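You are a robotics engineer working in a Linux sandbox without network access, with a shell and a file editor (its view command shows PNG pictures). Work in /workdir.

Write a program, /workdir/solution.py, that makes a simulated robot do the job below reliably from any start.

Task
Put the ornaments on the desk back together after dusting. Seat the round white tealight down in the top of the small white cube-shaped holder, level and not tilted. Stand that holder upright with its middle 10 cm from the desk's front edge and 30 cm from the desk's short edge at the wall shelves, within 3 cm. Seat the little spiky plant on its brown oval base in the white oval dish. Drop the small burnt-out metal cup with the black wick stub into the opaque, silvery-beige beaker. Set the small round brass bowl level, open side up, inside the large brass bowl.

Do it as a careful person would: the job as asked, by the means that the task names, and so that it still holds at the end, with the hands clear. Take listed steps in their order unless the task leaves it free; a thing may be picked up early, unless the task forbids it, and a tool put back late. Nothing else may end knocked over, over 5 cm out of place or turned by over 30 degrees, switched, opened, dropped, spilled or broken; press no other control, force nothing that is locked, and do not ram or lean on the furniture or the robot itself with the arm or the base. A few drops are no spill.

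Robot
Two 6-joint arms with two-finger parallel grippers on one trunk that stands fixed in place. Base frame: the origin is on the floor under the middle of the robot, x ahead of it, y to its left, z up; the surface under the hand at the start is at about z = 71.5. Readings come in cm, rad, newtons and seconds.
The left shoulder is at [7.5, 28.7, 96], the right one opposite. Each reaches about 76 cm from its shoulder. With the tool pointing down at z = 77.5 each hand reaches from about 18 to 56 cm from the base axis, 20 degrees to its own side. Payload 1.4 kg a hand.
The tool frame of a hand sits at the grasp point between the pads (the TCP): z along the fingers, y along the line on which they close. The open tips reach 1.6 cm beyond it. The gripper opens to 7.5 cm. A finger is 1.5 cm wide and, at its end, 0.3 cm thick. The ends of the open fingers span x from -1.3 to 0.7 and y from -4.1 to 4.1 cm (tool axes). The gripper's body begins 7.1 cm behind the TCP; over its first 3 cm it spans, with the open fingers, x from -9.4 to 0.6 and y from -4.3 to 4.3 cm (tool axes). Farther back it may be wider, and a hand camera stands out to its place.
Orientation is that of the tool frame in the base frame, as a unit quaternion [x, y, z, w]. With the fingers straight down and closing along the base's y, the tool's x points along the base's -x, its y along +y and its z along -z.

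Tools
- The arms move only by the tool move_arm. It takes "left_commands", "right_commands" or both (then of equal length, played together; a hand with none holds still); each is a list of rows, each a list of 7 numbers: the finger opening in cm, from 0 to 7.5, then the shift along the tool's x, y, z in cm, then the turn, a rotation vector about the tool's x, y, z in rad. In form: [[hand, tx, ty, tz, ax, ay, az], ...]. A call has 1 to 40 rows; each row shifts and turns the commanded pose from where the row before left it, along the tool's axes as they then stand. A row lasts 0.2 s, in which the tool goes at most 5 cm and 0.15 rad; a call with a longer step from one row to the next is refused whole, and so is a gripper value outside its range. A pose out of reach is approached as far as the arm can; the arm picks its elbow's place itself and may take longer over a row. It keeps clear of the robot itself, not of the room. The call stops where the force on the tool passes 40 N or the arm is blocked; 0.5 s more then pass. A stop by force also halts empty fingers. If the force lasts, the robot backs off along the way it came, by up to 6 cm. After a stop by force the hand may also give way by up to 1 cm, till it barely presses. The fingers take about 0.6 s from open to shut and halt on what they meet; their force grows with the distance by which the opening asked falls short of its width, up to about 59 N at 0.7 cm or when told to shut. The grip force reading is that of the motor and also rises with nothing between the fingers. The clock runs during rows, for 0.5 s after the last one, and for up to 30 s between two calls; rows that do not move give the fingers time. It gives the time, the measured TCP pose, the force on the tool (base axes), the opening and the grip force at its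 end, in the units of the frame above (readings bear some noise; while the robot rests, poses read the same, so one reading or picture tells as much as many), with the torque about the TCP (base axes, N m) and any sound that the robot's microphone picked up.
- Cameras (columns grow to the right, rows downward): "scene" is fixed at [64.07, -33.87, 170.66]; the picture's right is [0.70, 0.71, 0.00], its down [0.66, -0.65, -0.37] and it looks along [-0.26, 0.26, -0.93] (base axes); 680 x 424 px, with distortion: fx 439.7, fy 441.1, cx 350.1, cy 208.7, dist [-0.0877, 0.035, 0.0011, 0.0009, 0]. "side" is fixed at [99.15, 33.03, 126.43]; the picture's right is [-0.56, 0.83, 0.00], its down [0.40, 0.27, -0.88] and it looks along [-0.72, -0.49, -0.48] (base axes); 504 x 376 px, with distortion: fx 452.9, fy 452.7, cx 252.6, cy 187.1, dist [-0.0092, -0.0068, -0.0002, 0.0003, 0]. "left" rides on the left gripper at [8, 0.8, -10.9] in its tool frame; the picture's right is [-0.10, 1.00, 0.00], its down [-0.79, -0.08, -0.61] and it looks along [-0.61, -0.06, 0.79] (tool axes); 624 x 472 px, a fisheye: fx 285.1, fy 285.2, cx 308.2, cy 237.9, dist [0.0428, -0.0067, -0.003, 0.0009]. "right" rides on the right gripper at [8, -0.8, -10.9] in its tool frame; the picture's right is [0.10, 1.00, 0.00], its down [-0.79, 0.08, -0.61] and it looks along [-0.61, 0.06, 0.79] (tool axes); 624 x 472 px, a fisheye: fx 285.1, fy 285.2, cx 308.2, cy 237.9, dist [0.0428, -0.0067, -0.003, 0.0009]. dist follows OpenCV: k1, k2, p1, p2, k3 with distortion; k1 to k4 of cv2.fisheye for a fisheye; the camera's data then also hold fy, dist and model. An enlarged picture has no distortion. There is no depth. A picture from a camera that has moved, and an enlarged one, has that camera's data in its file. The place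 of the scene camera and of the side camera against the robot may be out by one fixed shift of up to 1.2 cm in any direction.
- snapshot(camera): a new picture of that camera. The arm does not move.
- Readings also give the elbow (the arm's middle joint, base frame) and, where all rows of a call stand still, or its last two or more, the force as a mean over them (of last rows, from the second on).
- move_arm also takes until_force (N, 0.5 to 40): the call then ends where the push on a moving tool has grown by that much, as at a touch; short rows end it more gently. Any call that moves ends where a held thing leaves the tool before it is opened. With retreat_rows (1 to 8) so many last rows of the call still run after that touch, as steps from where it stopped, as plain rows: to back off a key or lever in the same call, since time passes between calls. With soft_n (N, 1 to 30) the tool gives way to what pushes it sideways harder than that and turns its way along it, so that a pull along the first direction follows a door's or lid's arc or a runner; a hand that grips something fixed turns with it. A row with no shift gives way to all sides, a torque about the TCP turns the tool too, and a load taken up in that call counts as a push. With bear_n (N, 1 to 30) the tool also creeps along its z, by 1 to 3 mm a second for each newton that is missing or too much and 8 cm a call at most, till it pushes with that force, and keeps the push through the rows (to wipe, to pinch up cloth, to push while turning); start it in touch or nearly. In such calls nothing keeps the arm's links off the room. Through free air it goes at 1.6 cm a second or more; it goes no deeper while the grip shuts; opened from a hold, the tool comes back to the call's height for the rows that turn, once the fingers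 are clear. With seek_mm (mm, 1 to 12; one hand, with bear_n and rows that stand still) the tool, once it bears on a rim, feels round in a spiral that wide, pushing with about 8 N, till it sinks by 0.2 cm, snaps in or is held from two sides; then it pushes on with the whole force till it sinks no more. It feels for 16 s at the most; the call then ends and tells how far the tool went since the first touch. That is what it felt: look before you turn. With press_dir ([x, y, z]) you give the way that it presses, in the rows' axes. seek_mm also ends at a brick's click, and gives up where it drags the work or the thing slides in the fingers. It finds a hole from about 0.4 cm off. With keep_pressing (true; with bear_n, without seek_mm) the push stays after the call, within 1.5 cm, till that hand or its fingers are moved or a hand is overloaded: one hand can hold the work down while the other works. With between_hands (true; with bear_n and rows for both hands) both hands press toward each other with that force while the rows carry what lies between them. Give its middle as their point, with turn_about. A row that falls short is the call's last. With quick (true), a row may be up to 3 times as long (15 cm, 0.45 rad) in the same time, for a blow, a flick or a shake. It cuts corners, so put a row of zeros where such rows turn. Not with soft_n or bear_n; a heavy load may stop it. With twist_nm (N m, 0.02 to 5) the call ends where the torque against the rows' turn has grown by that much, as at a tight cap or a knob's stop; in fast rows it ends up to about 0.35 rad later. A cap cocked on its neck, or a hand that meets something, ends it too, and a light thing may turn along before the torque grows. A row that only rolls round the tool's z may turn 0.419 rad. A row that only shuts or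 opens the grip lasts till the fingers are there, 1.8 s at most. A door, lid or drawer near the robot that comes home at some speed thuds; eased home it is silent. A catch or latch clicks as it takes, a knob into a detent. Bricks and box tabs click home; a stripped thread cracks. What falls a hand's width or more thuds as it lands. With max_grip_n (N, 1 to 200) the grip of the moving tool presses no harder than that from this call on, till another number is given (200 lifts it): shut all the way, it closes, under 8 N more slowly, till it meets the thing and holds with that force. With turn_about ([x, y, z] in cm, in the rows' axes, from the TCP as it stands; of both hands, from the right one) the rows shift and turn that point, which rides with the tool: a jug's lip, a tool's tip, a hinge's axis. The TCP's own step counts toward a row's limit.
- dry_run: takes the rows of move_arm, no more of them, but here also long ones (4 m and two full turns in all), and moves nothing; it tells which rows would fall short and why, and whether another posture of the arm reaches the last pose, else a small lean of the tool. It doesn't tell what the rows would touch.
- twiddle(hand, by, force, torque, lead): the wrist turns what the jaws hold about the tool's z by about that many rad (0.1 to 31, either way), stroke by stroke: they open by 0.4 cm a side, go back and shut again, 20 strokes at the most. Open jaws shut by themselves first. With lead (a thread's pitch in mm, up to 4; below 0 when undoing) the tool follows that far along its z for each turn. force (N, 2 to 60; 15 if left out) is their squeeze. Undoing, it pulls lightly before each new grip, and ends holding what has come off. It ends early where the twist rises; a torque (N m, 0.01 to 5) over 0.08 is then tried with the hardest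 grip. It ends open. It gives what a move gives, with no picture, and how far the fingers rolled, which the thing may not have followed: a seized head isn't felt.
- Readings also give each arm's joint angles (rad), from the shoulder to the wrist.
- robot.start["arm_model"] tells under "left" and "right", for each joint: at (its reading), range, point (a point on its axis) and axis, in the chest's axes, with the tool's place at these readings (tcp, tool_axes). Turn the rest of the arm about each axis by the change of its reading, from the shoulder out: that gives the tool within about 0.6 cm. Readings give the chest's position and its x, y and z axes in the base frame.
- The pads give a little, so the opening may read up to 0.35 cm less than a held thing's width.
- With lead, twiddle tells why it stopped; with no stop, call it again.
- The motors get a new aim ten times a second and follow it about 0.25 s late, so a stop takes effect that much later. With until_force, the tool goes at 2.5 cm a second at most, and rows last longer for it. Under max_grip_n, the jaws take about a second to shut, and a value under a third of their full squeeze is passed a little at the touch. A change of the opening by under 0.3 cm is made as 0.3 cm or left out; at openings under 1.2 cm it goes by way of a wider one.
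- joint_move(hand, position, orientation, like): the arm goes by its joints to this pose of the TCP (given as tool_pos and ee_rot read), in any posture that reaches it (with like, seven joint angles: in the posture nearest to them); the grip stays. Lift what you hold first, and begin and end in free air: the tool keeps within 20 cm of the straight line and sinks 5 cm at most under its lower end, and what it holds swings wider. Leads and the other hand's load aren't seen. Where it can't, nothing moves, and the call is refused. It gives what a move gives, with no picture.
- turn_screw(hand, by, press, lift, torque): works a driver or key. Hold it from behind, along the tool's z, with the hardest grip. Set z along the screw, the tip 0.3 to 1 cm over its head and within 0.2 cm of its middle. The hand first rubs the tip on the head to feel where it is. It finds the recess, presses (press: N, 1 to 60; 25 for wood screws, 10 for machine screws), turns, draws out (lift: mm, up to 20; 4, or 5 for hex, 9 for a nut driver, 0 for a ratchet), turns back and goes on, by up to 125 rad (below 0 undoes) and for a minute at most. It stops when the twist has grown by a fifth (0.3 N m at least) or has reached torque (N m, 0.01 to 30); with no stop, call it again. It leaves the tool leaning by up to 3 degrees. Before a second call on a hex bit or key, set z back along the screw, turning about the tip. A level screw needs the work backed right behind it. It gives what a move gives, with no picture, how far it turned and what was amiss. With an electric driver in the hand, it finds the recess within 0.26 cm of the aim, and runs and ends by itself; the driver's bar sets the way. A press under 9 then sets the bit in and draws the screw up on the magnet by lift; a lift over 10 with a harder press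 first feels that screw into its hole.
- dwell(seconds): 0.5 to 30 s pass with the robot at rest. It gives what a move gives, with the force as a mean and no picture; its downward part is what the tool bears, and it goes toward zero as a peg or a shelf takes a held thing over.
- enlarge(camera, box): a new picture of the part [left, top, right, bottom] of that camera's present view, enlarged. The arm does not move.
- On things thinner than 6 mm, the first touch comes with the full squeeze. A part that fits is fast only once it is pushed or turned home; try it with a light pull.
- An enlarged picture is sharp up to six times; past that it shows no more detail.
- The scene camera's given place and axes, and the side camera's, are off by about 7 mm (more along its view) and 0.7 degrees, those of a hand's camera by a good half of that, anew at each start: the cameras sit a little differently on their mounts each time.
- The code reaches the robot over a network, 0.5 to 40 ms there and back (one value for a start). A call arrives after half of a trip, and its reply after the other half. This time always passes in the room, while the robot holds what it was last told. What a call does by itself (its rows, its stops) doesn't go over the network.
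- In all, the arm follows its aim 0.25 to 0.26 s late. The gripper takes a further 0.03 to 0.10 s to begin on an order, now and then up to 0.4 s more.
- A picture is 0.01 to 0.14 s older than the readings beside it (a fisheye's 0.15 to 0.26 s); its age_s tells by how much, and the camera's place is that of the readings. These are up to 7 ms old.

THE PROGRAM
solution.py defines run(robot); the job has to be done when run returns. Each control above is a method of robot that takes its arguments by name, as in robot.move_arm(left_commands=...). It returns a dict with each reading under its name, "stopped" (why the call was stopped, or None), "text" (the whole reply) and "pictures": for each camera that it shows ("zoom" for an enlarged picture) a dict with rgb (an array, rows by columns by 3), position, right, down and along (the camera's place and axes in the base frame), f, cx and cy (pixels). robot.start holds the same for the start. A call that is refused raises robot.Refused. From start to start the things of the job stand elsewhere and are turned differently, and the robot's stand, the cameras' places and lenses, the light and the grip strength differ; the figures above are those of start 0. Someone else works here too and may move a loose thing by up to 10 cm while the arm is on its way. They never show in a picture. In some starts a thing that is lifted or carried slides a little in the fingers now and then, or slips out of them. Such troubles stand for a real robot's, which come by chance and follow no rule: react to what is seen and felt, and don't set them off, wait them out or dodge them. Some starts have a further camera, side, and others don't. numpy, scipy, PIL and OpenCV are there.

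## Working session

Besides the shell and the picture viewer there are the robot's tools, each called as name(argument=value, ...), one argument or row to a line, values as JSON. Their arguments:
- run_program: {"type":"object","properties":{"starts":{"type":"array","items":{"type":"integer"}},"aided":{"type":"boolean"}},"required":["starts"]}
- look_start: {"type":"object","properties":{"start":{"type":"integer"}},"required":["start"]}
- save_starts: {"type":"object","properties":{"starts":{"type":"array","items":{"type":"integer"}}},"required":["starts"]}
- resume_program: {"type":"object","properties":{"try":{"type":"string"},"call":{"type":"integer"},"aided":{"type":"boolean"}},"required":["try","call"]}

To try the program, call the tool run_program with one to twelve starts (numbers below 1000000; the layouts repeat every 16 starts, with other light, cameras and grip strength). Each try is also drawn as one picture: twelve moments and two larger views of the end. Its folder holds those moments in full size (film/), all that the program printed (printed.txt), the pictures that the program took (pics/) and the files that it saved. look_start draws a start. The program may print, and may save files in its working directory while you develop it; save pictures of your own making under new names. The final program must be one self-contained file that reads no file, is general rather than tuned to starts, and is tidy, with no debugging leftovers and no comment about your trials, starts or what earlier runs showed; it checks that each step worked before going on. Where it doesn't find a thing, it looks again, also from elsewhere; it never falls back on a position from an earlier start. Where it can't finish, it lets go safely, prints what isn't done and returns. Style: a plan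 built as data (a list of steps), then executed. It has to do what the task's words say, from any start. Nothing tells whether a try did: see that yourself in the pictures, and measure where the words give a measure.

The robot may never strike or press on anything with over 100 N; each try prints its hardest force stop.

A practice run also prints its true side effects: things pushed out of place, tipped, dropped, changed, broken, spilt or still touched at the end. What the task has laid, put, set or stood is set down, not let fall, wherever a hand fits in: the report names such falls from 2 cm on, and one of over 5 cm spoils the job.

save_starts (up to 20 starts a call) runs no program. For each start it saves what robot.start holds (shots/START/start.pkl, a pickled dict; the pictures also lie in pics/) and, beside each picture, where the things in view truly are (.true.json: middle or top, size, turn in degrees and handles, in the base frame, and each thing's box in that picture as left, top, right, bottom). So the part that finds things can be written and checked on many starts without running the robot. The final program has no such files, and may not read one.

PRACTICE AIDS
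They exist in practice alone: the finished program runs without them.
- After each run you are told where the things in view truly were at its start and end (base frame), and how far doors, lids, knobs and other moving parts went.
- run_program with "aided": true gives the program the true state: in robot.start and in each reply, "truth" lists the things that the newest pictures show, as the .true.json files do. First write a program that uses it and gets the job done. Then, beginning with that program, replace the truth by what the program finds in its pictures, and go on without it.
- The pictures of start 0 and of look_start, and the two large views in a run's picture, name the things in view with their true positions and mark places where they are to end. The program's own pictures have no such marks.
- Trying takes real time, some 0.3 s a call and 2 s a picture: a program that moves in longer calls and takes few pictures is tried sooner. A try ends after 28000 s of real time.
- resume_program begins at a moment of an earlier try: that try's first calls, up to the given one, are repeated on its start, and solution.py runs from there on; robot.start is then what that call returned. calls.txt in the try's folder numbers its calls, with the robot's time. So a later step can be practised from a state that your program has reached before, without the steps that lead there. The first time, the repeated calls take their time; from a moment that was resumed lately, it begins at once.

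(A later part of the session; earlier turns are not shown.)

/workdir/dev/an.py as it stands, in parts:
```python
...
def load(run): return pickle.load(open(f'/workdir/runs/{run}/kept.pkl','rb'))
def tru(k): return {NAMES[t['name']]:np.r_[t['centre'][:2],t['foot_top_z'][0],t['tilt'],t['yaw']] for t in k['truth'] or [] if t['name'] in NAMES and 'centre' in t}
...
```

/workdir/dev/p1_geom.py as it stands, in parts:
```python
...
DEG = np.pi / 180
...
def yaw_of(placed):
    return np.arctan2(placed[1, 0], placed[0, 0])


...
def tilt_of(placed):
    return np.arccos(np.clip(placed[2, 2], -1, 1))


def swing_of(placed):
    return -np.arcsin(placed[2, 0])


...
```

```bash
cd /workdir && cat dev/p2_vision.py dev/p3_survey.py
```

```text
# ---------------------------------------------------------------- pictures

def look_up(image, pixels):
    """Interpolated values of an image at any array of pixel places; zero outside."""
    flat = np.asarray(pixels, np.float32).reshape(-1, 2)
    padded = np.vstack([flat, np.zeros((1024 - len(flat) % 1024, 2), np.float32)]).reshape(-1, 1024, 2)
    values = cv2.remap(image, padded, None, cv2.INTER_LINEAR)
    return values.reshape((-1,) + image.shape[2:])[:len(flat)].reshape(pixels.shape[:-1] + image.shape[2:])


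def blur(image, sigma):
    return cv2.GaussianBlur(image, (0, 0), sigma)


class Edges:
    """The gradients of an image, and how strong one must be to stand out of the grain."""

    def __init__(self, rgb, least_grain=1.0):
        smooth = blur(rgb.astype(np.float32), 0.9)
        self.dx, self.dy = cv2.Sobel(smooth, -1, 1, 0) / 8, cv2.Sobel(smooth, -1, 0, 1) / 8
        self.power = (self.dx ** 2 + self.dy ** 2).mean(-1)
        lit = (smooth.max(-1) < 245) & (smooth.min(-1) > 60)
        self.grain = np.clip(2.5 * np.sqrt(np.percentile(self.power[lit], 30)), least_grain, 3.0) if lit.any() else 3.0
        self.blurred = {}

    @cached_property
    def directions(self):
        """Edge directions as doubled angles, nearly of length one whatever the contrast."""
        doubled = np.dstack([(self.dx ** 2 - self.dy ** 2).mean(-1), 2 * (self.dx * self.dy).mean(-1)])
        return doubled / (cv2.dilate(self.power, np.ones((3, 3))) + self.grain ** 2)[..., None]

    def widened(self, sigma):
        if sigma not in self.blurred:
            self.blurred[sigma] = blur(self.directions, sigma) * sigma
        return self.blurred[sigma]

    def across(self, pixels, normals, reach):
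        """Offsets along the normals at which edges run the right way, and their weights."""
        steps = np.arange(-reach - 1, reach + 1.5)
        places = pixels[:, None] + steps[:, None] * normals[:, None]
        dx, dy = look_up(self.dx, places), look_up(self.dy, places)
        nx, ny = normals[:, 0, None, None], normals[:, 1, None, None]
        right = np.sqrt(((dx * nx + dy * ny) ** 2).mean(-1))
        wrong = np.sqrt(((dy * nx - dx * ny) ** 2).mean(-1))[:, 1:-1]
        before, here, after = right[:, :-2], right[:, 1:-1], right[:, 2:]
        peak = (here > before) & (here >= after)
        offsets = steps[1:-1] + peak * 0.5 * (before - after) / np.minimum(before - 2 * here + after, -1e-6)
        strength = np.maximum(here - 1.5 * wrong, 0) ** 2
        return offsets, peak * strength / (strength + self.grain ** 2)


def doubled_angle(normals):
    return np.c_[normals[:, 0] ** 2 - normals[:, 1] ** 2, 2 * normals[:, 0] * normals[:, 1]]


class Picture:
    """One picture with its lens. Points are given in the camera's own frame."""

    def __init__(self, data):
        self.rgb = data["rgb"]
        axes = np.array([data["right"], data["down"], data["along"]], float).T
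        self.stated_pose = pose(data["position"], Rotation.from_matrix(axes).as_matrix())
        self.focal = np.array([data["f"], data.get("fy", data["f"])])
        self.middle = np.array([data["cx"], data["cy"]])
        self.distortion = data.get("dist")
        self.fisheye = data.get("model") == "fisheye"
        self.gain = np.ones(3, np.float32)
        self.free = np.zeros(self.rgb.shape[:2], np.uint8)
        self.free[3:-3, 3:-3] = 1
        if self.fisheye:
            dark = cv2.morphologyEx((self.rgb.max(-1) < 12).astype(np.uint8), cv2.MORPH_OPEN, np.ones((7, 7)))
            self.free[cv2.dilate(dark, np.ones((11, 11))) > 0] = 0

    @cached_property
    def edges(self):
        return Edges(self.rgb)

    @cached_property
    def hue_edges(self):
        light = np.log(blur(self.rgb.astype(np.float32), 0.6) + 15)
        return Edges(128 + 130 * (light[..., :2] - light[..., 2:]), least_grain=2.5)

    def project(self, points):
        if self.fisheye:
            off = length(points[..., :2]) + 1e-9
            angle = np.minimum(np.arctan2(off, points[..., 2]), 1.6)
            flat = points[..., :2] * (angle * np.polyval([*self.distortion[::-1], 1], angle ** 2) / off)[..., None]
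        else:
            flat = np.clip(points[..., :2] / np.maximum(points[..., 2:], 1e-3), -4, 4)
            if self.distortion is not None:
                k1, k2, p1, p2, k3 = self.distortion
                x, y = flat[..., 0], flat[..., 1]
                r = x * x + y * y
                flat = np.stack([x * k + 2 * p1 * x * y + p2 * (r + 2 * x * x),
                                 y * k + 2 * p2 * x * y + p1 * (r + 2 * y * y)], -1)
        return flat * self.focal + self.middle

    def shows(self, pixels):
        return look_up(self.free, pixels) > 0

    def match_exposure(self, whole):
        """Give an enlarged picture the brightness of the whole picture that it is a part of."""
        rows, columns = np.mgrid[4:self.rgb.shape[0] - 4:6, 4:self.rgb.shape[1] - 4:6]
        pixels = np.c_[columns.ravel(), rows.ravel()]
        there = whole.project(np.c_[(pixels - self.middle) / self.focal, np.ones(len(pixels))])
        own, other = look_up(self.rgb, pixels) + 1.0, look_up(whole.rgb, there) + 1.0
        fair = whole.shows(there) & (np.maximum(own, other).max(1) < 250) & (other.min(1) > 40)
        if fair.sum() > 50:
            self.gain = np.median(other[fair] / own[fair], 0).astype(np.float32)

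    def cover(self, points):
        """Leave out the part of the picture that a body with these points takes up."""
        pixels = self.project(points[points[:, 2] > 0.5])
        hull = cv2.convexHull(pixels.round().astype(np.int32))
        cv2.fillConvexPoly(self.free, hull, 0)
        cv2.polylines(self.free, [hull], True, 0, max(2, int(0.03 * self.focal[0])))


@dataclass
class Line:
    """The visible outline of one thing in one picture, in the thing's frame."""
    name: str
    picture: Picture
    points: np.ndarray
    tangents: np.ndarray
    weights: np.ndarray

    @property
    def edges(self):
        return self.picture.hue_edges if SHAPES[self.name].brown else self.picture.edges


class View:
    """Pictures from one camera pose, and the matching of outlines against them."""

    def __init__(self, pictures, camera):
        self.pictures, self.camera = pictures, camera

    def add(self, enlarged):
        enlarged.match_exposure(self.pictures[0])
        self.pictures.append(enlarged)

    def pixels(self, picture, points):
        return picture.project(carry(inverse(self.camera), points))

    def slant(self, point):
        """How far from straight above a point is seen."""
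        return np.arccos(unit(self.camera[:3, 3] - point) @ UP)

    def colours(self, points):
        """Colours at points of the room, from the last picture that shows each; NaN if none."""
        out = np.full(points.shape, np.nan, np.float32)
        for picture in self.pictures:
            pixels = self.pixels(picture, points)
            shown = picture.shows(pixels)
            out[shown] = look_up(picture.rgb, pixels[shown]) * picture.gain
        return out

    def unhidden(self, points, places, own=None):
        free = np.ones(len(points), bool)
        for name, placed in places.items():
            if name not in (own, "desk"):
                back = inverse(placed)
                free &= ~SHAPES[name].hides(carry(back, points), carry(back, self.camera[:3, 3]))
        return free

    def lines(self, name, places):
        """A thing's outline, each part in the last picture that shows it."""
        placed = places[name]
        points, tangents = SHAPES[name].outline(carry(inverse(placed), self.camera[:3, 3]))
        left = self.unhidden(carry(placed, points), places, name)
        found = []
        for picture in reversed(self.pictures):
            pixels = self.pixels(picture, carry(placed, points))
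            take = left & picture.shows(pixels)
            if take.any():
                crowd = (length(pixels[take, None] - pixels[take]) < 2.5).sum(1)
                found.append(Line(name, picture, points[take], tangents[take], 1 / crowd))
            left &= ~take
        return found

    def trace(self, line, placed):
        """A line's points in the room, their pixels and normals, and pixels per cm of shift."""
        points = carry(placed, line.points)
        pixels = self.pixels(line.picture, points)
        slope = np.stack([(self.pixels(line.picture, points + step) - pixels) / 0.01
                          for step in 0.01 * np.eye(3)], -1)
        along = unit((slope @ (line.tangents @ placed[:3, :3].T)[..., None])[..., 0])
        return points, pixels, np.c_[-along[:, 1], along[:, 0]], slope

    def support(self, name, places):
        """The share of a thing's visible outline that has edges under it, and the visible share."""
        total = backed = shown = 0.0
        for line in self.lines(name, places):
            _, pixels, normals, slope = self.trace(line, places[name])
            allowed = max(2.2, SHAPES[name].rough * np.median(length(normals[:, None] @ slope)))
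            offsets, weights = line.edges.across(pixels, normals, round(allowed))
            backed += line.weights @ (weights * np.exp(-(offsets / allowed) ** 4)).max(1)
            total += line.weights.sum()
            shown += len(line.points)
        whole = len(SHAPES[name].outline(carry(inverse(places[name]), self.camera[:3, 3]))[0])
        return backed / max(total, 1e-9), shown / whole

    def search(self, lines, places, spread, pivot, effort=1.0):
        """The joint shift and turn of these lines that best brings them onto edges."""
        random = np.random.default_rng(0)
        traced = [(line, *self.trace(line, places[line.name])) for line in lines]
        best = np.zeros((1, 6))
        for count, scale, sigma, keep in ((3000, 1.0, 4.0, 30), (1500, 0.35, 2.8, 12), (600, 0.12, 1.6, 1)):
            count = int(count * effort)
            tries = best[random.integers(len(best), size=count)] + scale * random.normal(size=(count, 6))
            tries[:len(best)] = best
            changes, score = tries * spread, np.zeros(count)
            for line, points, pixels, normals, slope in traced:
                motion = np.concatenate([slope, np.cross((points - pivot)[:, None], slope)], -1)
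                moved = pixels + (changes @ motion.reshape(-1, 6).T).reshape(count, -1, 2)
                wanted = doubled_angle(normals) * line.weights[:, None]
                score += look_up(line.edges.widened(sigma), moved).reshape(count, -1) @ wanted.ravel()
            best = tries[np.argsort(0.1 * (tries ** 2).sum(1) - score)[:keep]]
        return best[0] * spread

    def fit(self, places, spreads, camera_spread=None, pivot=None, expected=None, hinge=None,
            reaches=(7, 5, 4, 3, 3, 2)):
        """Adjust the things named in spreads (about hinge or their feet) and the camera (about pivot) to the edges.

        A spread holds the expected error of three shifts and three turns; 0 keeps one fixed. The camera's
        counts from its expected pose.
        """
        lines = [line for name in spreads for line in self.lines(name, places)]
        slots = {name: slice(6 * i + 6, 6 * i + 12) for i, name in enumerate(spreads)}
        pivot = self.camera[:3, 3].copy() if pivot is None else pivot
        prior = np.concatenate([np.zeros(6) if camera_spread is None else camera_spread, *spreads.values()])
        stiffness, total = 1 / np.maximum(prior, 1e-6) ** 2, np.zeros(len(prior))
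        if expected is not None:
            total[:6] = nudge_between(expected, self.camera, pivot)
        for reach in reaches if lines else ():
            rows, found = [], []
            hinges = {name: places[name][:3, 3] if hinge is None else hinge for name in spreads}
            for line in lines:
                points, pixels, normals, slope = self.trace(line, places[line.name])
                push = (normals[:, None] @ slope)[:, 0]
                row = np.zeros((len(points), len(prior)))
                row[:, :6] = -np.c_[push, np.cross(points - pivot, push)]
                row[:, slots[line.name]] = np.c_[push, np.cross(points - hinges[line.name], push)]
                rows.append(row)
                found.append((*line.edges.across(pixels, normals, reach), line.weights))
            rows, change = np.vstack(rows), np.zeros(len(prior))
            offsets, strengths, weights = map(np.concatenate, zip(*found))
            for _ in range(5):
                pull = strengths * np.exp(-0.5 * ((offsets - (rows @ change)[:, None]) / (0.45 * reach)) ** 2)
                mass = pull.sum(1) + 1e-9
                weighted = rows.T * (0.3 * weights * mass / (mass + 0.2))
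                change = np.linalg.solve(weighted @ rows + np.diag(stiffness),
                                         weighted @ ((pull * offsets).sum(1) / mass) - stiffness * total)
            total += change
            self.camera = nudged(self.camera, change[:6], pivot)
            for name, slot in slots.items():
                places[name] = nudged(places[name], change[slot], hinges[name])

    def refined(self, name, places, freedom, effort=0.2, hinge=None):
        """A thing's pose fitted from where it is or from a search around there; also its support."""
        pivot, results = places[name][:3, 3] if hinge is None else hinge, []
        change = self.search(self.lines(name, places), places, freedom, pivot, effort)
        for start, handicap in ((places[name], 0.0), (nudged(places[name], change, pivot), 0.04)):
            trial = {**places, name: start}
            self.fit(trial, {name: freedom}, hinge=hinge, reaches=(5, 4, 3, 2))
            backed, shown = self.support(name, trial)
            results.append((backed - handicap, (trial[name], backed, shown)))
        return max(results, key=lambda result: result[0])[1]


def spread_of(level=0.0, height=0.0, tilt=0.0, yaw=0.0):
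    return np.array([level, level, height, tilt, tilt, yaw])


# ---------------------------------------------------------------- finding things

CONTAINERS = {"tealight": "holder", "plant": "dish", "burnt-out cup": "beaker", "small bowl": "large bowl"}
SEARCH_ORDER = ["large bowl", "small bowl", "dish", "beaker", "holder", "plant", "burnt-out cup", "tealight"]
WORK_AREA = (15.0, 75.0, -65.0, 60.0)             # least and greatest x and y within the arms' reach

# Brightness and warmth (1 - blue / red) of a thing's top, relative to the desk's colour.
LOOKS = {"tealight": ((0.5, 1.4), (-0.2, 0.12)), "burnt-out cup": ((0.35, 1.5), (-0.25, 0.12)),
         "holder": ((0.4, 1.3), (-0.25, 0.12)), "dish": ((0.4, 1.4), (-0.25, 0.4)),
         "beaker": ((0.1, 0.9), (0.06, 0.5)), "plant": ((0.1, 0.7), (0.17, 0.8)),
         "small bowl": ((0.25, 1.1), (0.12, 0.55)), "large bowl": ((0.25, 1.1), (0.12, 0.55))}


def tints(colours):
    return colours.mean(-1), 1 - (colours[..., 2] + 0.01) / (colours[..., 0] + 0.01)


class Overhead:
    """A view redrawn as seen from straight above, where level rims keep their shape."""

    def __init__(self, view, per_cm, area=WORK_AREA):
        self.eye, self.per_cm, self.origin = view.camera[:3, 3], per_cm, np.array(area[::2])
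        x, y = np.meshgrid(np.arange(*area[:2], 1 / per_cm), np.arange(*area[2:], 1 / per_cm))
        rgb = view.colours(np.dstack([x, y, np.full(x.shape, DESK_Z)]))
        shown = cv2.erode(np.isfinite(rgb[..., 0]).astype(np.uint8), np.ones((9, 9)))
        self.rgb = np.nan_to_num(rgb)
        self.directions = blur(Edges(self.rgb).directions * shown[..., None], 1.2)

    def matches(self, image, points, wanted, height, yaws, count, apart):
        """The best places (x, y, yaw) for level points at which the image should be wanted(spin)."""
        scale = (self.eye[2] - DESK_Z) / (self.eye[2] - DESK_Z - height)
        half = int(length(points[:, :2]).max() * scale * self.per_cm) + 2
        scores = []
        for yaw in yaws:
            spin = turn(yaw * UP)[:2, :2]
            column, row = (half + points[:, :2] @ spin.T * scale * self.per_cm).round().astype(int).T
            stencil = np.zeros((2 * half + 1, 2 * half + 1, image.shape[2]), np.float32)
            np.add.at(stencil, (row, column), wanted(spin))
            scores.append(sum(cv2.filter2D(image[..., i], -1, stencil[..., i], borderType=cv2.BORDER_CONSTANT)
                              for i in range(image.shape[2])))
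        best, which = np.max(scores, 0), np.argmax(scores, 0)
        found = []
        for _ in range(count):
            row, column = np.unravel_index(best.argmax(), best.shape)
            seen_at = self.origin + np.array([column, row]) / self.per_cm
            found.append((*(self.eye[:2] + (seen_at - self.eye[:2]) / scale), yaws[which[row, column]]))
            cv2.circle(best, (int(column), int(row)), int(apart * self.per_cm), -1e9, -1)
        return found

    def drawings(self, points, tangents, weights, *search):
        """The best places for a line drawing."""
        return self.matches(self.directions, points,
                            lambda spin: -doubled_angle(tangents[:, :2] @ spin.T) * weights[:, None], *search)

    def patches(self, image, shape, ring, margin, *search):
        """The best places for a patch of high values with low ones around it."""
        a, b, z = ring
        inside = np.vstack([shape.ring(a * share, b * share, z) for share in (0.3, 0.6, 0.85)])
        around = np.vstack([shape.ring(a + margin * share, b + margin * share, z) for share in (0.5, 0.75, 1.0)])
        weights = np.repeat([1.0, -0.8], len(inside))[:, None]
        return self.matches(image.astype(np.float32)[..., None], np.r_[inside, around], lambda spin: weights, z, *search)

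    def guesses(self, name, desk):
        """Poses on the desk at which a thing may stand."""
        shape = SHAPES[name]
        brightness, warmth = tints(blur(self.rgb, 1) / desk)
        yaws = np.arange(0, shape.symmetry + 1e-6, 0.4 / shape.wall[-1][0] if shape.rims else 10 * DEG)
        if shape.brown:
            brown = blur(np.clip(warmth, 0, 0.35) * (brightness < 0.7), 2)
            found = self.patches(brown, shape, max(shape.wall), 2.2, yaws, 12, 3)
        else:
            rims = np.vstack([shape.ring(*ring, 96) for ring in shape.rims])
            found = self.drawings(rims, unit(np.roll(rims, -1, 0) - np.roll(rims, 1, 0)), np.ones(len(rims)),
                                  shape.rims[0][2], yaws, 20 if shape.radius < 6 else 6, 1.5)
        if name == "burnt-out cup":
            spots = cv2.morphologyEx(brightness, cv2.MORPH_BLACKHAT, np.ones((2 * self.per_cm - 1,) * 2))
            found += self.patches(spots, shape, shape.marks[0], 0.6, yaws, 8, 1.5)
        return [standing(x, y, DESK_Z, yaw) for x, y, yaw in found]


def median_colour(view, points):
    colours = view.colours(points)
    colours = colours[np.isfinite(colours[:, 0])]
    return np.median(colours, 0) + 1 if len(colours) else np.full(3, np.nan)


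def drop_along(view, desk, edge, outward, least):
    """How clearly the top is brighter than the floor along an edge, of which least points have to show."""
    top, floor = (view.colours(carry(desk, edge + off * np.array(outward))).mean(1) for off in (-1.2, 1.2))
    return min(1, 1.3 * np.sum(top > 1.12 * floor) / max(np.isfinite(top + floor).sum(), least))


def find_desk(view):
    """The pose of the corner where the front edge meets the short edge at the shelves."""
    front, side = np.arange(-60, 15, 0.5), np.arange(-12, 35, 0.5)
    points = np.r_[np.outer(front, [0, 1]), np.outer(side, [1, 0])]
    tangents = np.r_[np.tile([0, 1], (len(front), 1)), np.tile([1, 0], (len(side), 1))]
    weights = np.r_[np.where(front < 0, 1.0, -2.0), np.where(side > 0, 2.0, -1.0)]
    overhead = Overhead(view, 3, (0.0, 90.0, -70.0, 80.0))
    best, found = 0.45, None
    for x, y, yaw in overhead.drawings(points, tangents, weights, 0, np.arange(-12, 12.1, 1) * DEG, 12, 2.5):
        trial = {"desk": standing(x, y, DESK_Z, yaw)}
        view.fit(trial, {"desk": spread_of(1, yaw=2 * DEG)}, reaches=(4, 3, 2))
        backed, shown = view.support("desk", trial)
        corner_shown = np.isfinite(view.colours(carry(trial["desk"], [[3, 1.2, 0], [0, -8, 0]]))).all()
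        at_front = drop_along(view, trial["desk"], np.outer(np.arange(1.0, 50), [0, -1, 0]), (-1, 0, 0), 20)
        at_side = drop_along(view, trial["desk"], np.outer(np.arange(1.0, 25), [1, 0, 0]), (0, 1, 0), 3)
        score = backed * at_front * (0.85 + 0.15 * at_side)
        if corner_shown and shown > 0.3 and score > best:
            best, found = score, trial["desk"]
    return found


def desk_colour(view, places):
    grid = carry(places["desk"], list(product(np.arange(2.0, 30, 1.5), np.arange(-90.0, -2, 1.5), [0])))
    return median_colour(view, grid[view.unhidden(grid, places)])


def has_dark_middle(view, placed):
    """Whether a dark spot lies in or near the middle of a tealight's tin."""
    middles = np.array([(x, y, 0.2) for x, y in product(np.arange(-0.8, 0.9, 0.2), repeat=2) if np.hypot(x, y) < 0.9])
    ring = SHAPES["burnt-out cup"].ring(1, 1, 0, 16)
    inner, outer = (view.colours(carry(placed, middles[:, None] + radius * ring)).mean(-1) for radius in (0.25, 0.9))
    return (inner.max(1) < 0.8 * np.median(outer, 1)).any()


def resemblance(view, name, places, desk):
    """How well the colours at a thing's place suit it, from 0 to 1."""
    shape, placed = SHAPES[name], places[name]
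    a, b, z = shape.rims[-1] if shape.rims else max(shape.wall)
    top = np.vstack([shape.ring(a * share, b * share, z) for share in (0.5, 0.7, 0.85)])
    seen = tints(median_colour(view, carry(placed, top)) / desk)
    if not all(low <= value <= high for value, (low, high) in zip(seen, LOOKS[name])):
        return 0.0
    if name not in ("tealight", "burnt-out cup") or has_dark_middle(view, placed) == (name == "burnt-out cup"):
        return 1.0
    return 0.68 if name == "burnt-out cup" and is_home("tealight", places) else 0.0      # it may lie bottom up


def tuft_shown(view, name, placed, desk):
    """How olive the picture is where a thing's tuft of spikes should be, from 0 to 1."""
    tuft = SHAPES[name].tuft
    if tuft is None:
        return 0.0
    points = np.vstack([tuft.ring(r, r, z, 12) for z in np.arange(7, 10.6, 0.5) for r in (0.3, 0.15 * z - 0.6)])
    r, g, b = np.nan_to_num(view.colours(carry(placed, points)) / desk).T + 0.01
    return np.mean(np.clip(10 * (g - b - 1.6 * (r - g)) / (r + g + b), 0, 1))


def without(places, names):
    return {name: placed for name, placed in places.items() if name not in names}


def seated_in(name, placed):
    """The pose of something in the middle of a container's floor."""
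    return placed @ pose(UP * SHAPES[name].floor)


def fits_in(name, other):
    hollow = other != "desk" and SHAPES[other].hollow
    return bool(hollow) and (np.max(SHAPES[name].wall, 0)[:2] < hollow[-1][:2]).all()


def stands_in(name, other, places):
    """Whether a thing fits into another one's hollow and has its foot over it."""
    if not fits_in(name, other):
        return False
    shape, foot = SHAPES[other], carry(inverse(places[other]), places[name][:3, 3])
    return shape.beyond(shape.hollow, np.r_[foot[:2], shape.height]) < -0.5


def container_of(name, places):
    around = [other for other in places if stands_in(name, other, places)]
    return min(around, key=lambda other: SHAPES[other].radius, default=None)


def is_home(name, places):
    return name in CONTAINERS and name in places and container_of(name, places) == CONTAINERS[name]


def collides(name, places):
    """Whether a thing would stand in the wall of another one."""
    skin = carry(places[name], np.r_[SHAPES[name].points, [UP * SHAPES[name].height / 2]])
    return any(SHAPES[other].beyond(SHAPES[other].wall, carry(inverse(placed), skin)).min() < -1
               for other, placed in places.items()
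               if other not in (name, "desk") and not stands_in(name, other, places)
               and not stands_in(other, name, places))


def likenesses(name):
    """Turns that leave a thing as it is."""
    shape = SHAPES[name]
    return turns([0.0] if shape.tuft else np.arange(0, 2 * np.pi - 0.01, shape.symmetry or 7.5 * DEG))


def freedom_of(name, level, height=0.0, tilt=0.0):
    turn_per_cm = 1.2 * DEG if name == "desk" else 11 * DEG * bool(SHAPES[name].symmetry)
    return spread_of(level, height, tilt, level * turn_per_cm)


def find_thing(view, name, places, guesses):
    """The best of these guesses for a thing on the desk or in a container, and its support."""
    desk = desk_colour(view, places)
    best, found = 0.0, None
    for guess in guesses:
        trial = {**places, name: guess.copy()}
        x, y, _ = carry(inverse(places["desk"]), guess[:3, 3])
        if x < -1 or y > 1 or collides(name, trial):
            continue
        container, freedom = container_of(name, trial), freedom_of(name, 0.7)
        if container:
            trial[name][2, 3] = seated_in(container, places[container])[2, 3]
            freedom = freedom_of(name, 0.7, 0.15, 2.5 * DEG)
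        trial[name], backed, shown = view.refined(name, trial, freedom)
        score = backed * min(1, shown + (min(0.6, 3 * shown) if container else 0.3))
        if not is_home(name, trial):
            score *= resemblance(view, name, trial, desk)
        if score > best and not collides(name, trial):
            best, found = score, trial[name]
    if found is not None and SHAPES[name].tuft:
        found = max(found @ turns([0, np.pi]), key=lambda placed: tuft_shown(view, name, placed, desk))
    return found, best
```

```bash
cd /workdir && ls runs | tail -30; cat lg.sh; cat sm.py; ./lg.sh 031_start91 "m137" 14 22 190
```

```text
018_start81
018_start82
018_start83
018_start84
018_start85
018_start86
018_start87
019_start87
020_start84
021_start84
022_start84
023_start84
024_start84
025_start84
027_start82
028_start84
029_start35
030_start79
031_start1012
031_start1016
031_start35
031_start5
031_start77
031_start79
031_start82
031_start88
031_start89
031_start90
031_start91
031_start92
#!/bin/bash
# lg.sh run pattern before after
grep -v "survey\|drift" runs/$1/log.txt | sed -E 's/ gf=.*  *$//; s/ yaw -?[0-9]+//' | grep -B${3:-10} -A${4:-0} -- "$2" | cut -c1-${5:-150}
import sys,glob,re,os
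sys.path.insert(0,'/workdir/dev')
from an import *
# one line per run: inspections, final truth, troubles
for d in sorted(glob.glob(f'runs/{sys.argv[1]}_start*'),key=lambda d:int(d.split('start')[1])):
    L=open(d+'/log.txt').read().splitlines(); out=[]
    for i,l in enumerate(L):
        if ' inspect ' in l:
            f=[x for x in L[max(0,i-2):i] if 'find_near' in x]; m=re.findall(r'[\d.]+',l.split('inspect')[1])
            out.append('/'.join(re.search(r' (\d\.\d\d) ',x).group(1)[1:] for x in f)+f"({float(m[0]):.1f},{float(m[1]):.1f},{float(m[2])/DEG:.0f})")
    T={}
    for k in load(os.path.basename(d)): T.update(tru(k))
    goal=true_places(int(d.split('start')[1]))['desk'][:2,3]+[10,-30]
    out.append(f"H{np.linalg.norm(T['holder'][:2]-goal):.1f}" if 'holder' in T else '')
    print(d[9:].ljust(8),' '.join(out),'| tilt',[int(T[n][3]) for n in ('tealight','holder','plant','burnt-out cup','small bowl') if n in T],L[-1].split('s ',1)[-1])
    for l in L:
        if 'TROUBLE' in l or 'INJECT' in l or 'REACH' in l or 'left the tool' in l or 'MOVED' in l or 'Error' in l: print('     ',l[:170])
   m129 l n=7 g=0.0 d=[-0.39 -0.77  3.05] pos=[55.04, 19.13, 84.83] F=[-5.9, 0.7, -1.4] gap=5.62
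#130 214s locate [0.74 0.74 0.74 0.74] {dish:0.64 holde:0.76}
#130 214s load plant [1.14 1.11 1.05 1.06 0.85 0.83 0.76 0.68 0.64 0.62 0.41 1.03 0.91 0.69 0.56 0.61 0.18 0.97 0.99 0.70 0.58 0.57] [-3.87  0.13  3.34] tilt 125.6
   m131 l n=7 g=0.0 d=[-0.65  0.19  2.93] pos=[55.51, 19.24, 82.2] F=[-0.4, -0.9, 0.5] gap=5.62
#132 217s locate [0.69 0.69 0.69 0.69] {dish:0.59 holde:0.68}
#132 217s load plant [1.05 0.99 0.96 0.83 0.79 0.75 0.68 0.66 0.62 0.58 0.35 0.86 0.91 0.58 0.58 0.39 0.15 0.90 0.93 0.54 0.47 0.45] [-3.86  0.13  3.34] tilt 125.8
   m133 l n=6 g=0.0 d=[-0.74  0.72  2.25] pos=[55.06, 19.49, 79.83] F=[0.3, -0.8, 2.2] gap=5.62
#134 220s locate [0.73 0.73 0.73 0.73] {dish:0.67 holde:0.73}
#134 220s load plant [0.95 0.91 0.89 0.80 0.73 0.73 0.64 0.59 0.57 0.54 0.02 0.86 0.84 0.57 0.51 0.42 0.02 0.79 0.83 0.49 0.44 0.37] [-3.83  0.12  3.37] tilt 126.4
#134 220s close_in 13 [-0.22  0.07  0.05] 0.97
   m135 l n=9 g=0.0 d=[-0.45  0.29  1.99] pos=[55.24, 19.44, 78.51] F=[-0.9, 0.0, -0.2] gap=5.62
#136 223s locate [0.76 0.76 0.75 0.75] {dish:0.71 holde:0.74}
#136 223s load plant [0.91 0.89 0.85 0.76 0.71 0.67 0.63 0.59 0.56 0.57 0.02 0.80 0.67 0.52 0.42 0.38 0.17 0.70 0.71 0.48 0.42 0.31] [-3.74  0.13  3.38] tilt 128.1
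#136 223s set_down [-0.28  0.05 -0.26]
   m137 l n=1 g=6.4 d=[0. 0. 0.] pos=[55.24, 19.44, 78.51] F=[1.3, -0.5, 0.0] gap=6.41
   m138 l n=11 g=6.4 d=[-0.06 -0.02  0.32] pos=[55.31, 19.62, 78.58] F=[-5.9, 2.4, 0.1] gap=6.41
   m139 l n=4 g=6.4 d=[0.18 0.09 0.33] pos=[55.41, 19.57, 78.5] F=[-1.4, 1.1, 1.8] gap=6.41
   m140 l n=4 g=6.4 d=[0.09 0.18 0.25] pos=[55.22, 19.53, 78.13] F=[1.0, 1.6, 1.9] gap=6.41
   m141 l n=1 g=0.0 d=[0. 0. 0.] pos=[55.2, 19.54, 78.08] F=[-2.1, 1.2, 0.9] gap=5.59
   m142 l n=20 g=0.0 d=[-0.26 -0.12 -1.89] pos=[54.58, 19.23, 78.35] F=[5.3, -0.9, -2.2] gap=5.62
   m143 l n=11 g=0.0 d=[ 1.03 -0.31 -5.9 ] pos=[54.58, 19.01, 82.66] F=[-1.4, 1.3, 1.1] gap=1.73
#143 239s TROUBLE the left arm stopped on its way (stopped in row 6 (left hand): the held thing left the tool; the commanded pose is now the measured one)
   m144 l n=3 g=0.0 d=[0. 0. 0.] pos=[54.59, 19.06, 82.68] F=[-2.3, -0.3, -0.5] gap=0.0
   m145 l n=1 g=6.9 d=[0. 0. 0.] pos=[54.59, 19.09, 82.68] F=[-1.6, -0.7, 0.8] gap=6.91
   m146 l n=10 g=6.9 d=[ 1.16 -0.19 -6.39] pos=[53.9, 19.05, 88.07] F=[-0.9, 0.2, -1.9] gap=6.91
   m147 l n=22 g=6.9 d=[-24.07  40.25 -14.82] pos=[18.18, 51.61, 99.49] F=[-0.9, -3.3, -1.4] gap=6.91
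   m155 l n=1 g=7.5 d=[0. 0. 0.] pos=[18.13, 51.63, 99.51] F=[-1.3, -3.1, -1.7] gap=7.49
   m156 l n=20 g=7.5 d=[ 12.26 -39.23   8.26] pos=[51.04, 26.86, 91.46] F=[-7.2, 0.1, -2.0] gap=7.49
#157 260s locate [0.85 0.86 0.88 0.85] {desk:0.99 dish:0.85}
#158 260s find_near plant 0.29 [54.01 21.71 72.11] tilt 0.0
   m159 l n=1 g=7.5 d=[0. 0. 0.] pos=[51.04, 26.86, 91.46] F=[-6.4, 0.4, -1.9] gap=7.49
   m160 l n=8 g=7.5 d=[ 1.01 -0.25 -0.55] pos=[51.11, 25.81, 91.48] F=[1.7, 0.3, -0.6] gap=7.49
#161 264s locate [0.85 0.86 0.85 0.85] {desk:0.99 dish:0.80}
#162 264s find_near plant 0.28 [67.6   9.44 71.5 ] tilt 0.0
   m163 l n=1 g=7.5 d=[0. 0. 0.] pos=[51.11, 25.81, 91.48] F=[1.5, 0.2, 0.4] gap=7.49
   m164 l n=11 g=7.5 d=[ 7.86 -1.07 -1.99] pos=[51.36, 18.34, 93.82] F=[6.6, 0.1, 0.6] gap=7.49
#165 269s locate [0.81 0.81 0.81 0.81] {desk:0.98 dish:0.79 holde:0.79}
```

```bash
cd /workdir && cat dev/t17.py; cat dev/an.py; ls runs/031_start91 runs/031_start91/film; cat dev/mk3.sh dev/x3.py
```

```text
from an import *
# overlays: args run:n[:thing] ...
ims=[]
for arg in sys.argv[1:]:
    run,n,*name=arg.split(':'); K=load(run); k=[q for q in K if q['n']<=int(n)][-1]; v=view_of(run,k); pl=dict(k['places'])
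    for m,h in (k['arm']['load'] if k['arm'] else {}).items(): pl[m]=k['arm']['tool']@h
    if name:
        nm=[x for x in pl if x.startswith(name[0])][0]
        ims.append(crop(v,pl,pl[nm][:3,3]+UP,half=int(name[1]) if name[1:] else 150,size=480))
    else: ims.append(cv2.resize(draw(v,pl),(640,480)))
W=max(i.shape[1] for i in ims); ims=[cv2.copyMakeBorder(i,0,0,0,W-i.shape[1],0) for i in ims]
mont(ims,'pics/a.png',3 if W<500 else 2)
from common import *
HALF={'tealight':.85,'burnt-out cup':.75,'holder':3.0,'small bowl':2.67,'large bowl':3.75,'beaker':4.75,'dish':2.75,'plant':5.75}
def load(run): return pickle.load(open(f'/workdir/runs/{run}/kept.pkl','rb'))
def tru(k): return {NAMES[t['name']]:np.r_[t['centre'][:2],t['foot_top_z'][0],t['tilt'],t['yaw']] for t in k['truth'] or [] if t['name'] in NAMES and 'centre' in t}
def view_of(run,k,mask=True):
    files=sorted(glob.glob(f'/workdir/runs/{run}/pics/*.png')); files=[f for f in files if not os.path.basename(f).startswith('000')]
    pics=[]
    for d in k['pics']:
        p=Picture({**d,'rgb':cv2.imread(files[d['index']-1])[...,::-1].copy()})
        if k['arm'] and mask:
            a=Arm.__new__(Arm); a.gap=k['arm']['gap']; a.mount=k['arm']['mount']; a.without_hand(p)
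        pics.append(p)
    v=View(pics[:1],k['camera'].copy())
    for p in pics[1:]: v.add(p)
    return v
def crop(v,places,point,i=-1,half=150,size=520,names=None):
    p=v.pictures[i]; k=size/(2*half); u=(v.pixels(p,point)*k).astype(int); h=size//2; H,W=(np.array(p.free.shape)*k).astype(int); u=np.clip(u,[0,0],[W,H])
    return cv2.copyMakeBorder(draw(v,places,p,k,names),h,h,h,h,0)[u[1]:u[1]+size,u[0]:u[0]+size]
if __name__=='__main__':
    run=sys.argv[1]; K=load(run); T0=tru(K[0]); off=np.mean([K[0]['places'][n][:2,3]-T0[n][:2] for n in T0 if n in K[0]['places']],0)
    for k in K:
        a=k['arm']
        if a and a['load']:
            n=list(a['load'])[0]; T=tru(k); e=a['tool']@a['load'][n]; c=CONTAINERS.get(n)
            if n not in T: continue
            o=k['places'][c][:2,3]-T[c][:2] if c in T else off
            print(k['n'],n[:6],'err',np.r_[e[:2,3]-o,e[2,3]]-T[n][:3],'tilt',round(tilt_of(e)/DEG,1),T[n][3],'held',a['load'][n][:3,3],'read-true z',round(a['reading'][2,3]-T[n][2],2),len(k['pics']))
runs/031_start91:
calls.txt
film
film.png
kept.pkl
log.txt
pics
printed.txt
solution.py

runs/031_start91/film:
00_0s.png
01_41s.png
02_82s.png
03_120s.png
04_173s.png
05_243s.png
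06_294s.png
07_401s.png
08_530s.png
09_604s.png
10_658s.png
11_697s.png
python build.py >/dev/null; cat dev/x3.py dev/resume.py >> solution.py; echo "KEPT, CALL = '/workdir/runs/$1/kept.pkl', $2" >> solution.py

def _run(robot):
    job = Job(robot); k = [k for k in pickle.load(open(KEPT, "rb")) if k["n"] == CALL][0]
    step = PLAN[2]; job.step = step; m = job.map; m.places = dict(k["places"]); m.last_seen = dict(m.places)
    m.contents = {"tealight": inverse(m.places["holder"]) @ m.places["tealight"]}
    a = k["arm"]; arm = [x for x in job.arms if x.side == a["side"]][0]
    arm.mount = a["mount"]; arm.seen_mounts = [(0.8, a["mount"])]; arm.correct(a["tool"]); arm.load = dict(a["load"]); arm.opening = 0
    job.taken_from = m.places["plant"][:3, 3]
    job.look(arm, step, None)
    job.place(arm, step); job.inspect(step)
```

```bash
cd /workdir && ./lg.sh 031_start91 "m129" 40 0 190
```

```text
#93 154s load holder [0.79 0.70 0.55 0.45 0.29 0.32 0.22] [ 1.48 -0.02  4.11] tilt 149.9
#93 154s set_down [-0.32  0.37 -0.38]
   m94 l n=6 g=0.0 d=[0.52 0.47 0.72] pos=[43.74, 8.82, 75.88] F=[1.8, -2.8, 2.3] gap=5.06
#95 156s locate [0.66 0.65 0.65 0.66] {desk:0.83 beake:0.86 plant:0.37}
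#95 156s load holder [0.76 0.71 0.53 0.35 0.30 0.26 0.19] [1.55 0.01 4.06] tilt 148.4
#95 156s set_down [-0.4   0.33 -0.04]
   m96 l n=1 g=6.4 d=[0. 0. 0.] pos=[43.74, 8.8, 75.91] F=[0.2, -1.0, 0.3] gap=6.36
   m97 l n=13 g=6.4 d=[-5.91  0.   -9.87] pos=[43.31, 9.2, 85.97] F=[0.1, -0.6, -2.7] gap=6.36
   m98 l n=1 g=7.5 d=[0. 0. 0.] pos=[43.31, 9.17, 86.0] F=[1.5, -0.9, -1.4] gap=7.46
   m99 l n=16 g=7.5 d=[-6.52 -0.02  0.3 ] pos=[47.9, 13.51, 88.94] F=[-4.8, 1.2, -0.8] gap=7.46
#100 166s locate [0.78 0.77 0.77 0.77] {desk:0.78 dish:0.86 beake:0.87 holde:0.84 plant:0.61}
#101 166s find_near holder 0.72 [42.99 10.66 71.5 ] tilt 0.0
#101 166s find_near tealight 0.99 [42.89 10.69 75.61] tilt 1.2
#101 166s inspect [0.56 0.00 0.00]
   m102 l n=22 g=7.5 d=[-19.84  44.55  -9.87] pos=[17.83, 51.57, 98.92] F=[-0.6, -3.8, -1.0] gap=7.46
#109 173s grip left [-0.06  0.4   4.61] tilt 172.0 7.58
#109 173s grip left [-0.06  0.4   4.61] tilt 172.0 7.58
   m110 l n=1 g=7.5 d=[0. 0. 0.] pos=[17.83, 51.6, 98.94] F=[-1.2, -3.1, -1.2] gap=7.46
   m111 l n=17 g=7.5 d=[  8.92 -28.38  10.92] pos=[37.8, 29.97, 88.57] F=[-4.0, -0.5, -0.2] gap=7.46
#112 184s locate [0.77 0.77 0.77 0.78] {desk:0.98 dish:0.86 holde:0.73 plant:0.70}
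   m113 l n=7 g=7.5 d=[-0.48 -0.39  2.95] pos=[38.92, 29.95, 85.8] F=[0.0, -0.1, 1.2] gap=7.46
#114 187s locate [0.75 0.75 0.75 0.75] {dish:0.86 holde:0.73 plant:0.63}
   m115 l n=7 g=7.5 d=[0.05 0.62 3.03] pos=[38.34, 29.78, 82.8] F=[-1.3, 0.1, 1.4] gap=7.46
#116 190s locate [0.76 0.76 0.76 0.76] {dish:0.87 holde:0.75 plant:0.66}
   m117 l n=6 g=7.5 d=[-0.29  0.16  2.56] pos=[38.43, 29.78, 80.29] F=[-1.6, 0.0, 1.3] gap=7.46
#118 193s locate [0.73 0.73 0.73 0.73] {dish:0.85 plant:0.63}
#118 193s close_in 13 [-0.26  0.02 -0.03] 0.80
   m119 l n=7 g=7.5 d=[-0.39  0.2   2.97] pos=[38.38, 29.88, 77.39] F=[0.0, 0.2, 1.7] gap=7.46
   m120 l n=5 g=7.5 d=[-0.01  0.16  1.14] pos=[38.16, 29.8, 76.13] F=[-0.2, 0.5, 2.0] gap=7.46
#121 197s locate [0.63 0.63 0.63 0.63] {dish:0.85 plant:0.44}
#121 197s close_in 13 [0.   0.07 0.05] 0.76
   m122 l n=1 g=0.0 d=[0. 0. 0.] pos=[38.14, 29.81, 76.04] F=[-0.9, 0.5, 1.5] gap=5.54
#123 199s locate [0.68 0.68 0.68 0.68] {dish:0.85 plant:0.45}
   m124 l n=9 g=0.0 d=[ 0.43 -0.   -2.97] pos=[37.71, 29.88, 78.31] F=[2.8, 0.3, -1.9] gap=5.62
#125 203s locate [0.83 0.82 0.82 0.83] {dish:0.87}
#125 203s load plant [0.22 0.19 0.16 0.19 0.35 0.31 0.42 0.42 0.38 0.04 0.15 0.48 0.64 0.94 0.96 0.01 0.05 0.36 0.90 0.88 0.91] [-3.95  0.11  3.17] tilt 123.5
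   m126 l n=9 g=0.0 d=[ 0.67  0.08 -4.45] pos=[37.29, 29.76, 82.63] F=[0.4, 0.3, -3.2] gap=5.62
   m127 l n=19 g=0.0 d=[  7.22 -18.39  -2.41] pos=[54.03, 19.18, 87.96] F=[-5.7, 0.7, -2.3] gap=5.62
#128 211s locate [0.70 0.70 0.70 0.71] {dish:0.53 holde:0.76}
#128 211s load plant [1.14 1.07 1.07 0.91 0.91 0.80 0.75 0.76 0.64 0.62 0.23 1.03 1.02 0.70 0.63 0.59 0.34 0.99 0.99 0.65 0.60 0.58] [-3.89  0.13  3.32] tilt 125.2
   m129 l n=7 g=0.0 d=[-0.39 -0.77  3.05] pos=[55.04, 19.13, 84.83] F=[-5.9, 0.7, -1.4] gap=5.62
```

```bash
cd /workdir && python - <<'E'
import sys; sys.path.insert(0,'dev')
from an import *
K=load('031_start91')
for k in K:
    if 110<k['n']<170:
        T=tru(k); a=k['arm']
        e=k['places'].get('plant')
        print(k['n'],k['tag'],'true',T.get('plant'),'dish',T.get('dish'),'est',None if e is None else (e[:3,3].round(2),round(swing_of(e)/DEG),round(yaw_of(e)/DEG)), a and (a['tool'][:3,3].round(2), round(tilt_of(a['tool'])/DEG)))
E
cd dev && python t17.py 031_start91:121:plant 031_start91:125:plant 031_start91:130:plant 031_start91:136:plant 031_start91:157:dish 031_start91:165:dish 2>&1 | tail -3; ls -la /workdir/pics/a.png
```

```text
112 look true [  38.1   30.1   71.5    0.  -115. ] dish [ 55.   20.   71.5   0.  -90. ] est (array([36.8 , 31.43, 71.5 ]), 0, -115) (array([36.87, 31.42, 88.62]), 171)
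114 look true [  38.1   30.1   71.5    0.  -115. ] dish [ 55.   20.   71.5   0.  -90. ] est (array([36.79, 31.49, 71.5 ]), 0, -116) (array([37.91, 31.55, 85.71]), 172)
116 look true [  38.1   30.1   71.5    0.  -115. ] dish [ 55.   20.   71.5   0.  -90. ] est (array([36.79, 31.55, 71.5 ]), 0, -115) (array([37.35, 31.46, 82.69]), 171)
118 look true [  38.1   30.1   71.5    0.  -115. ] dish [ 55.   20.   71.5   0.  -90. ] est (array([36.8 , 31.58, 71.5 ]), 0, -115) (array([37.44, 31.43, 80.14]), 171)
121 look true [  38.1   30.1   71.5    0.  -115. ] dish [ 55.   20.   71.5   0.  -90. ] est (array([36.82, 31.55, 71.5 ]), 0, -115) (array([37.2 , 31.36, 76.06]), 172)
123 look true [  38.4   29.9   71.5    0.  -116. ] dish [ 55.   20.   71.5   0.  -90. ] est (array([37.  , 31.37, 71.5 ]), 0, -115) (array([37.09, 31.44, 76.04]), 172)
125 look true [  37.7   29.3   70.2   49.  -121. ] dish [ 55.   20.   71.5   0.  -90. ] est (array([38.1 , 34.49, 74.56]), 48, -122) (array([36.75, 31.33, 78.28]), 171)
128 look true [ 54.2  18.9  79.9  48.  -81. ] dish [ 55.   20.   71.5   0.  -90. ] est (array([52.25, 24.28, 84.09]), 45, -81) (array([52.57, 21.  , 88.01]), 169)
130 look true [ 55.2  18.8  76.8  48.  -82. ] dish [ 55.   20.   71.5   0.  -90. ] est (array([53.22, 24.15, 80.91]), 45, -83) (array([53.64, 20.88, 84.83]), 170)
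132 look true [ 55.7  18.7  74.1  48.  -81. ] dish [ 55.   20.   71.5   0.  -90. ] est (array([53.89, 24.09, 78.3 ]), 45, -82) (array([54.15, 20.85, 82.23]), 169)
134 look true [ 55.2  19.   71.8  48.  -82. ] dish [ 55.   20.   71.5   0.  -90. ] est (array([53.49, 24.26, 75.82]), 44, -83) (array([53.77, 21.07, 79.8 ]), 169)
136 look true [ 55.4  19.   70.4  46.  -81. ] dish [ 55.   20.   71.5   0.  -90. ] est (array([53.67, 24.12, 74.42]), 41, -82) (array([53.94, 21.09, 78.44]), 168)
154 survey true [  56.2   18.7   70.    58.  -134. ] dish None est None None
157 look true [  56.2   18.7   70.    58.  -134. ] dish [ 55.   20.   71.5   0.  -90. ] est None (array([49.88, 28.36, 91.29]), 178)
158 down true [  56.2   18.7   70.    58.  -134. ] dish [ 55.   20.   71.5   0.  -90. ] est None (array([49.88, 28.36, 91.29]), 178)
161 look true [  56.2   18.7   70.    58.  -134. ] dish [ 55.   20.   71.5   0.  -90. ] est None (array([49.96, 27.28, 91.38]), 178)
162 down true [  56.2   18.7   70.    58.  -134. ] dish [ 55.   20.   71.5   0.  -90. ] est None (array([49.96, 27.28, 91.38]), 178)
165 look true [  56.2   18.7   70.    58.  -134. ] dish [ 55.   20.   71.5   0.  -90. ] est None (array([49.88, 19.64, 94.  ]), 171)
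166 down true [  56.2   18.7   70.    58.  -134. ] dish [ 55.   20.   71.5   0.  -90. ] est None (array([49.88, 19.64, 94.  ]), 171)
169 look true [  56.2   18.7   70.    58.  -134. ] dish [ 55.   20.   71.5   0.  -90. ] est None (array([50.71, 35.12, 94.95]), 173)
-rw-r--r-- 1 agent agent 2139055 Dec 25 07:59 /workdir/pics/a.png
```

```bash
cd /workdir && python dev/t17.py 031_start91:121:plant 031_start91:125:plant 031_start91:130:plant 031_start91:136:plant 031_start91:157:dish 031_start91:165:dish 2>&1 | tail -3; ls -la /workdir/pics/a.png
```

```text
-rw-r--r-- 1 agent agent 1617791 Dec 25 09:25 /workdir/pics/a.png
```

View /workdir/pics/a.png

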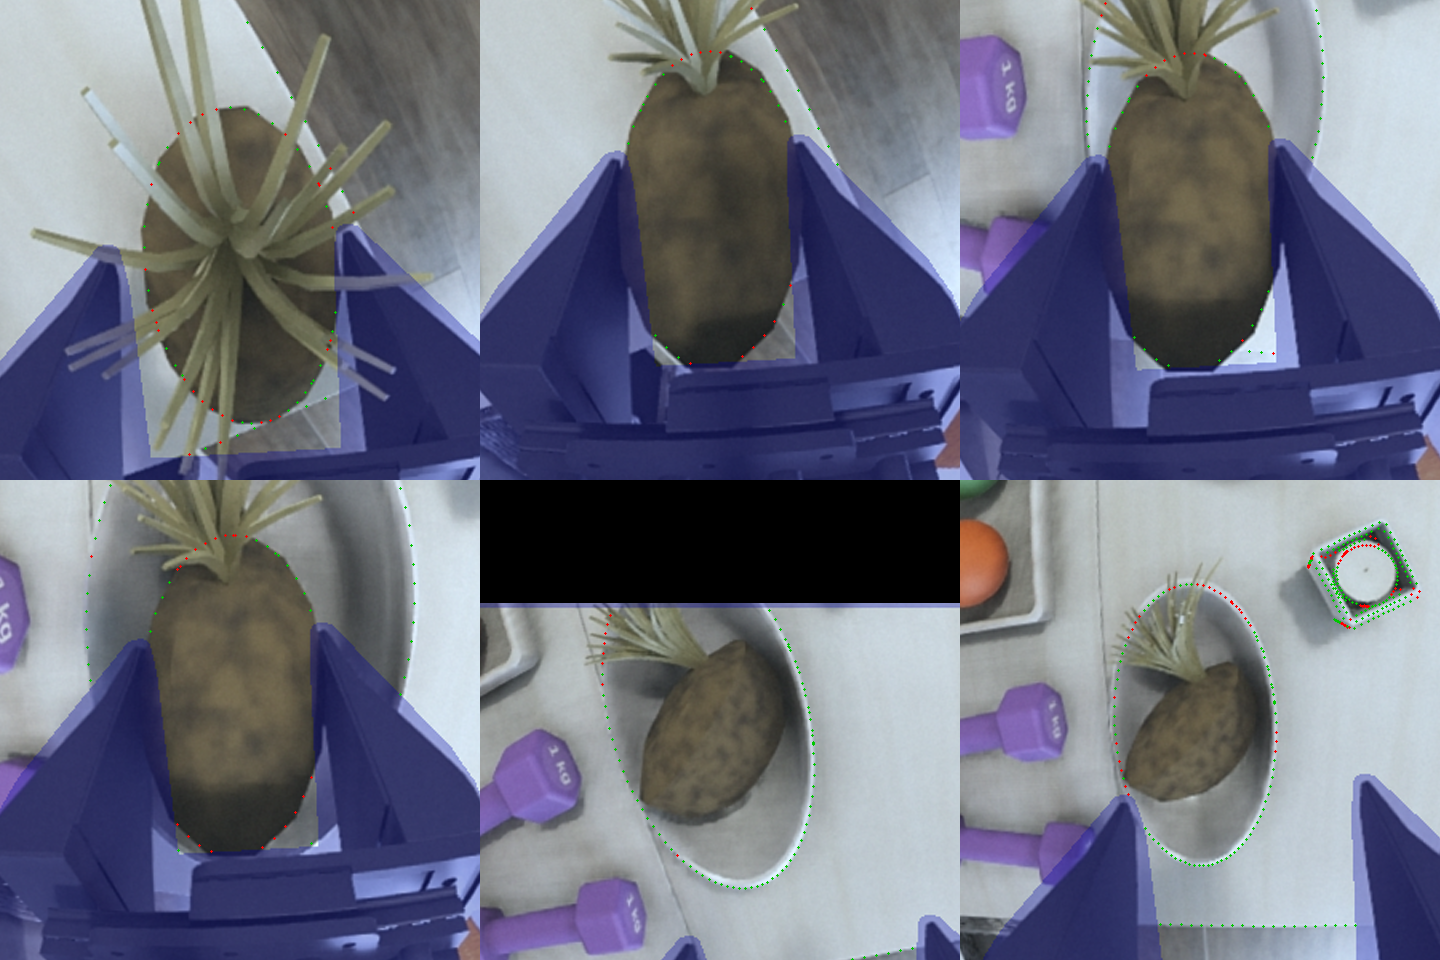

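```bash
cd /workdir && ls runs/031_start91/pics | sed -n 60,100p | tr '\n' ' '; grep -n "" runs/031_start91/calls.txt | sed -n 120,150p | cut -c1-150; cat runs/031_start91/printed.txt | cut -c1-200 | head -30
```

```text
070_zoom.png 073_scene.json 073_scene.png 074_zoom.json 074_zoom.png 075_zoom.json 075_zoom.png 076_zoom.json 076_zoom.png 077_zoom.json 077_zoom.png 078_zoom.json 078_zoom.png 079_zoom.json 079_zoom.png 083_left.json 083_left.png 086_left.json 086_left.png 088_left.json 088_left.png 090_left.json 090_left.png 094_left.json 094_left.png 096_left.json 096_left.png 098_left.json 098_left.png 101_left.json 101_left.png 108_left.json 108_left.png 110_left.json 110_left.png 112_left.json 112_left.png 114_left.json 114_left.png 120_left.json 120_left.png 120:120 197.3 s move_arm
121:121 197.3 s snapshot
122:122 199.4 s move_arm
123:123 199.4 s snapshot
124:124 202.9 s move_arm
125:125 202.9 s snapshot
126:126 206.2 s move_arm
127:127 210.6 s move_arm
128:128 210.6 s snapshot
129:129 213.9 s move_arm
130:130 213.9 s snapshot
131:131 217.2 s move_arm
132:132 217.2 s snapshot
133:133 220.2 s move_arm
134:134 220.2 s snapshot
135:135 223.2 s move_arm
136:136 223.2 s snapshot
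137:137 224.9 s move_arm
138:138 227.6 s move_arm
139:139 228.9 s move_arm
140:140 230.3 s move_arm
141:141 231.6 s move_arm
142:142 236.1 s move_arm
143:143 238.6 s move_arm
144:144 239.7 s move_arm
145:145 240.8 s move_arm
146:146 243.3 s move_arm
147:147 248.3 s move_arm
148:148 248.3 s snapshot
149:149 248.3 s enlarge
150:150 248.3 s enlarge
Setback: the left arm stopped on its way (stopped in row 6 (left hand): the held thing left the too
Setback: the plant is not found
Setback: the plant is not found
Setback: the plant is not found
Setback: the plant is still missing
Setback: the plant is still missing
Setback: the plant is still missing
Setback: the plant is still missing
Not done: seat the plant in the oval dish
```

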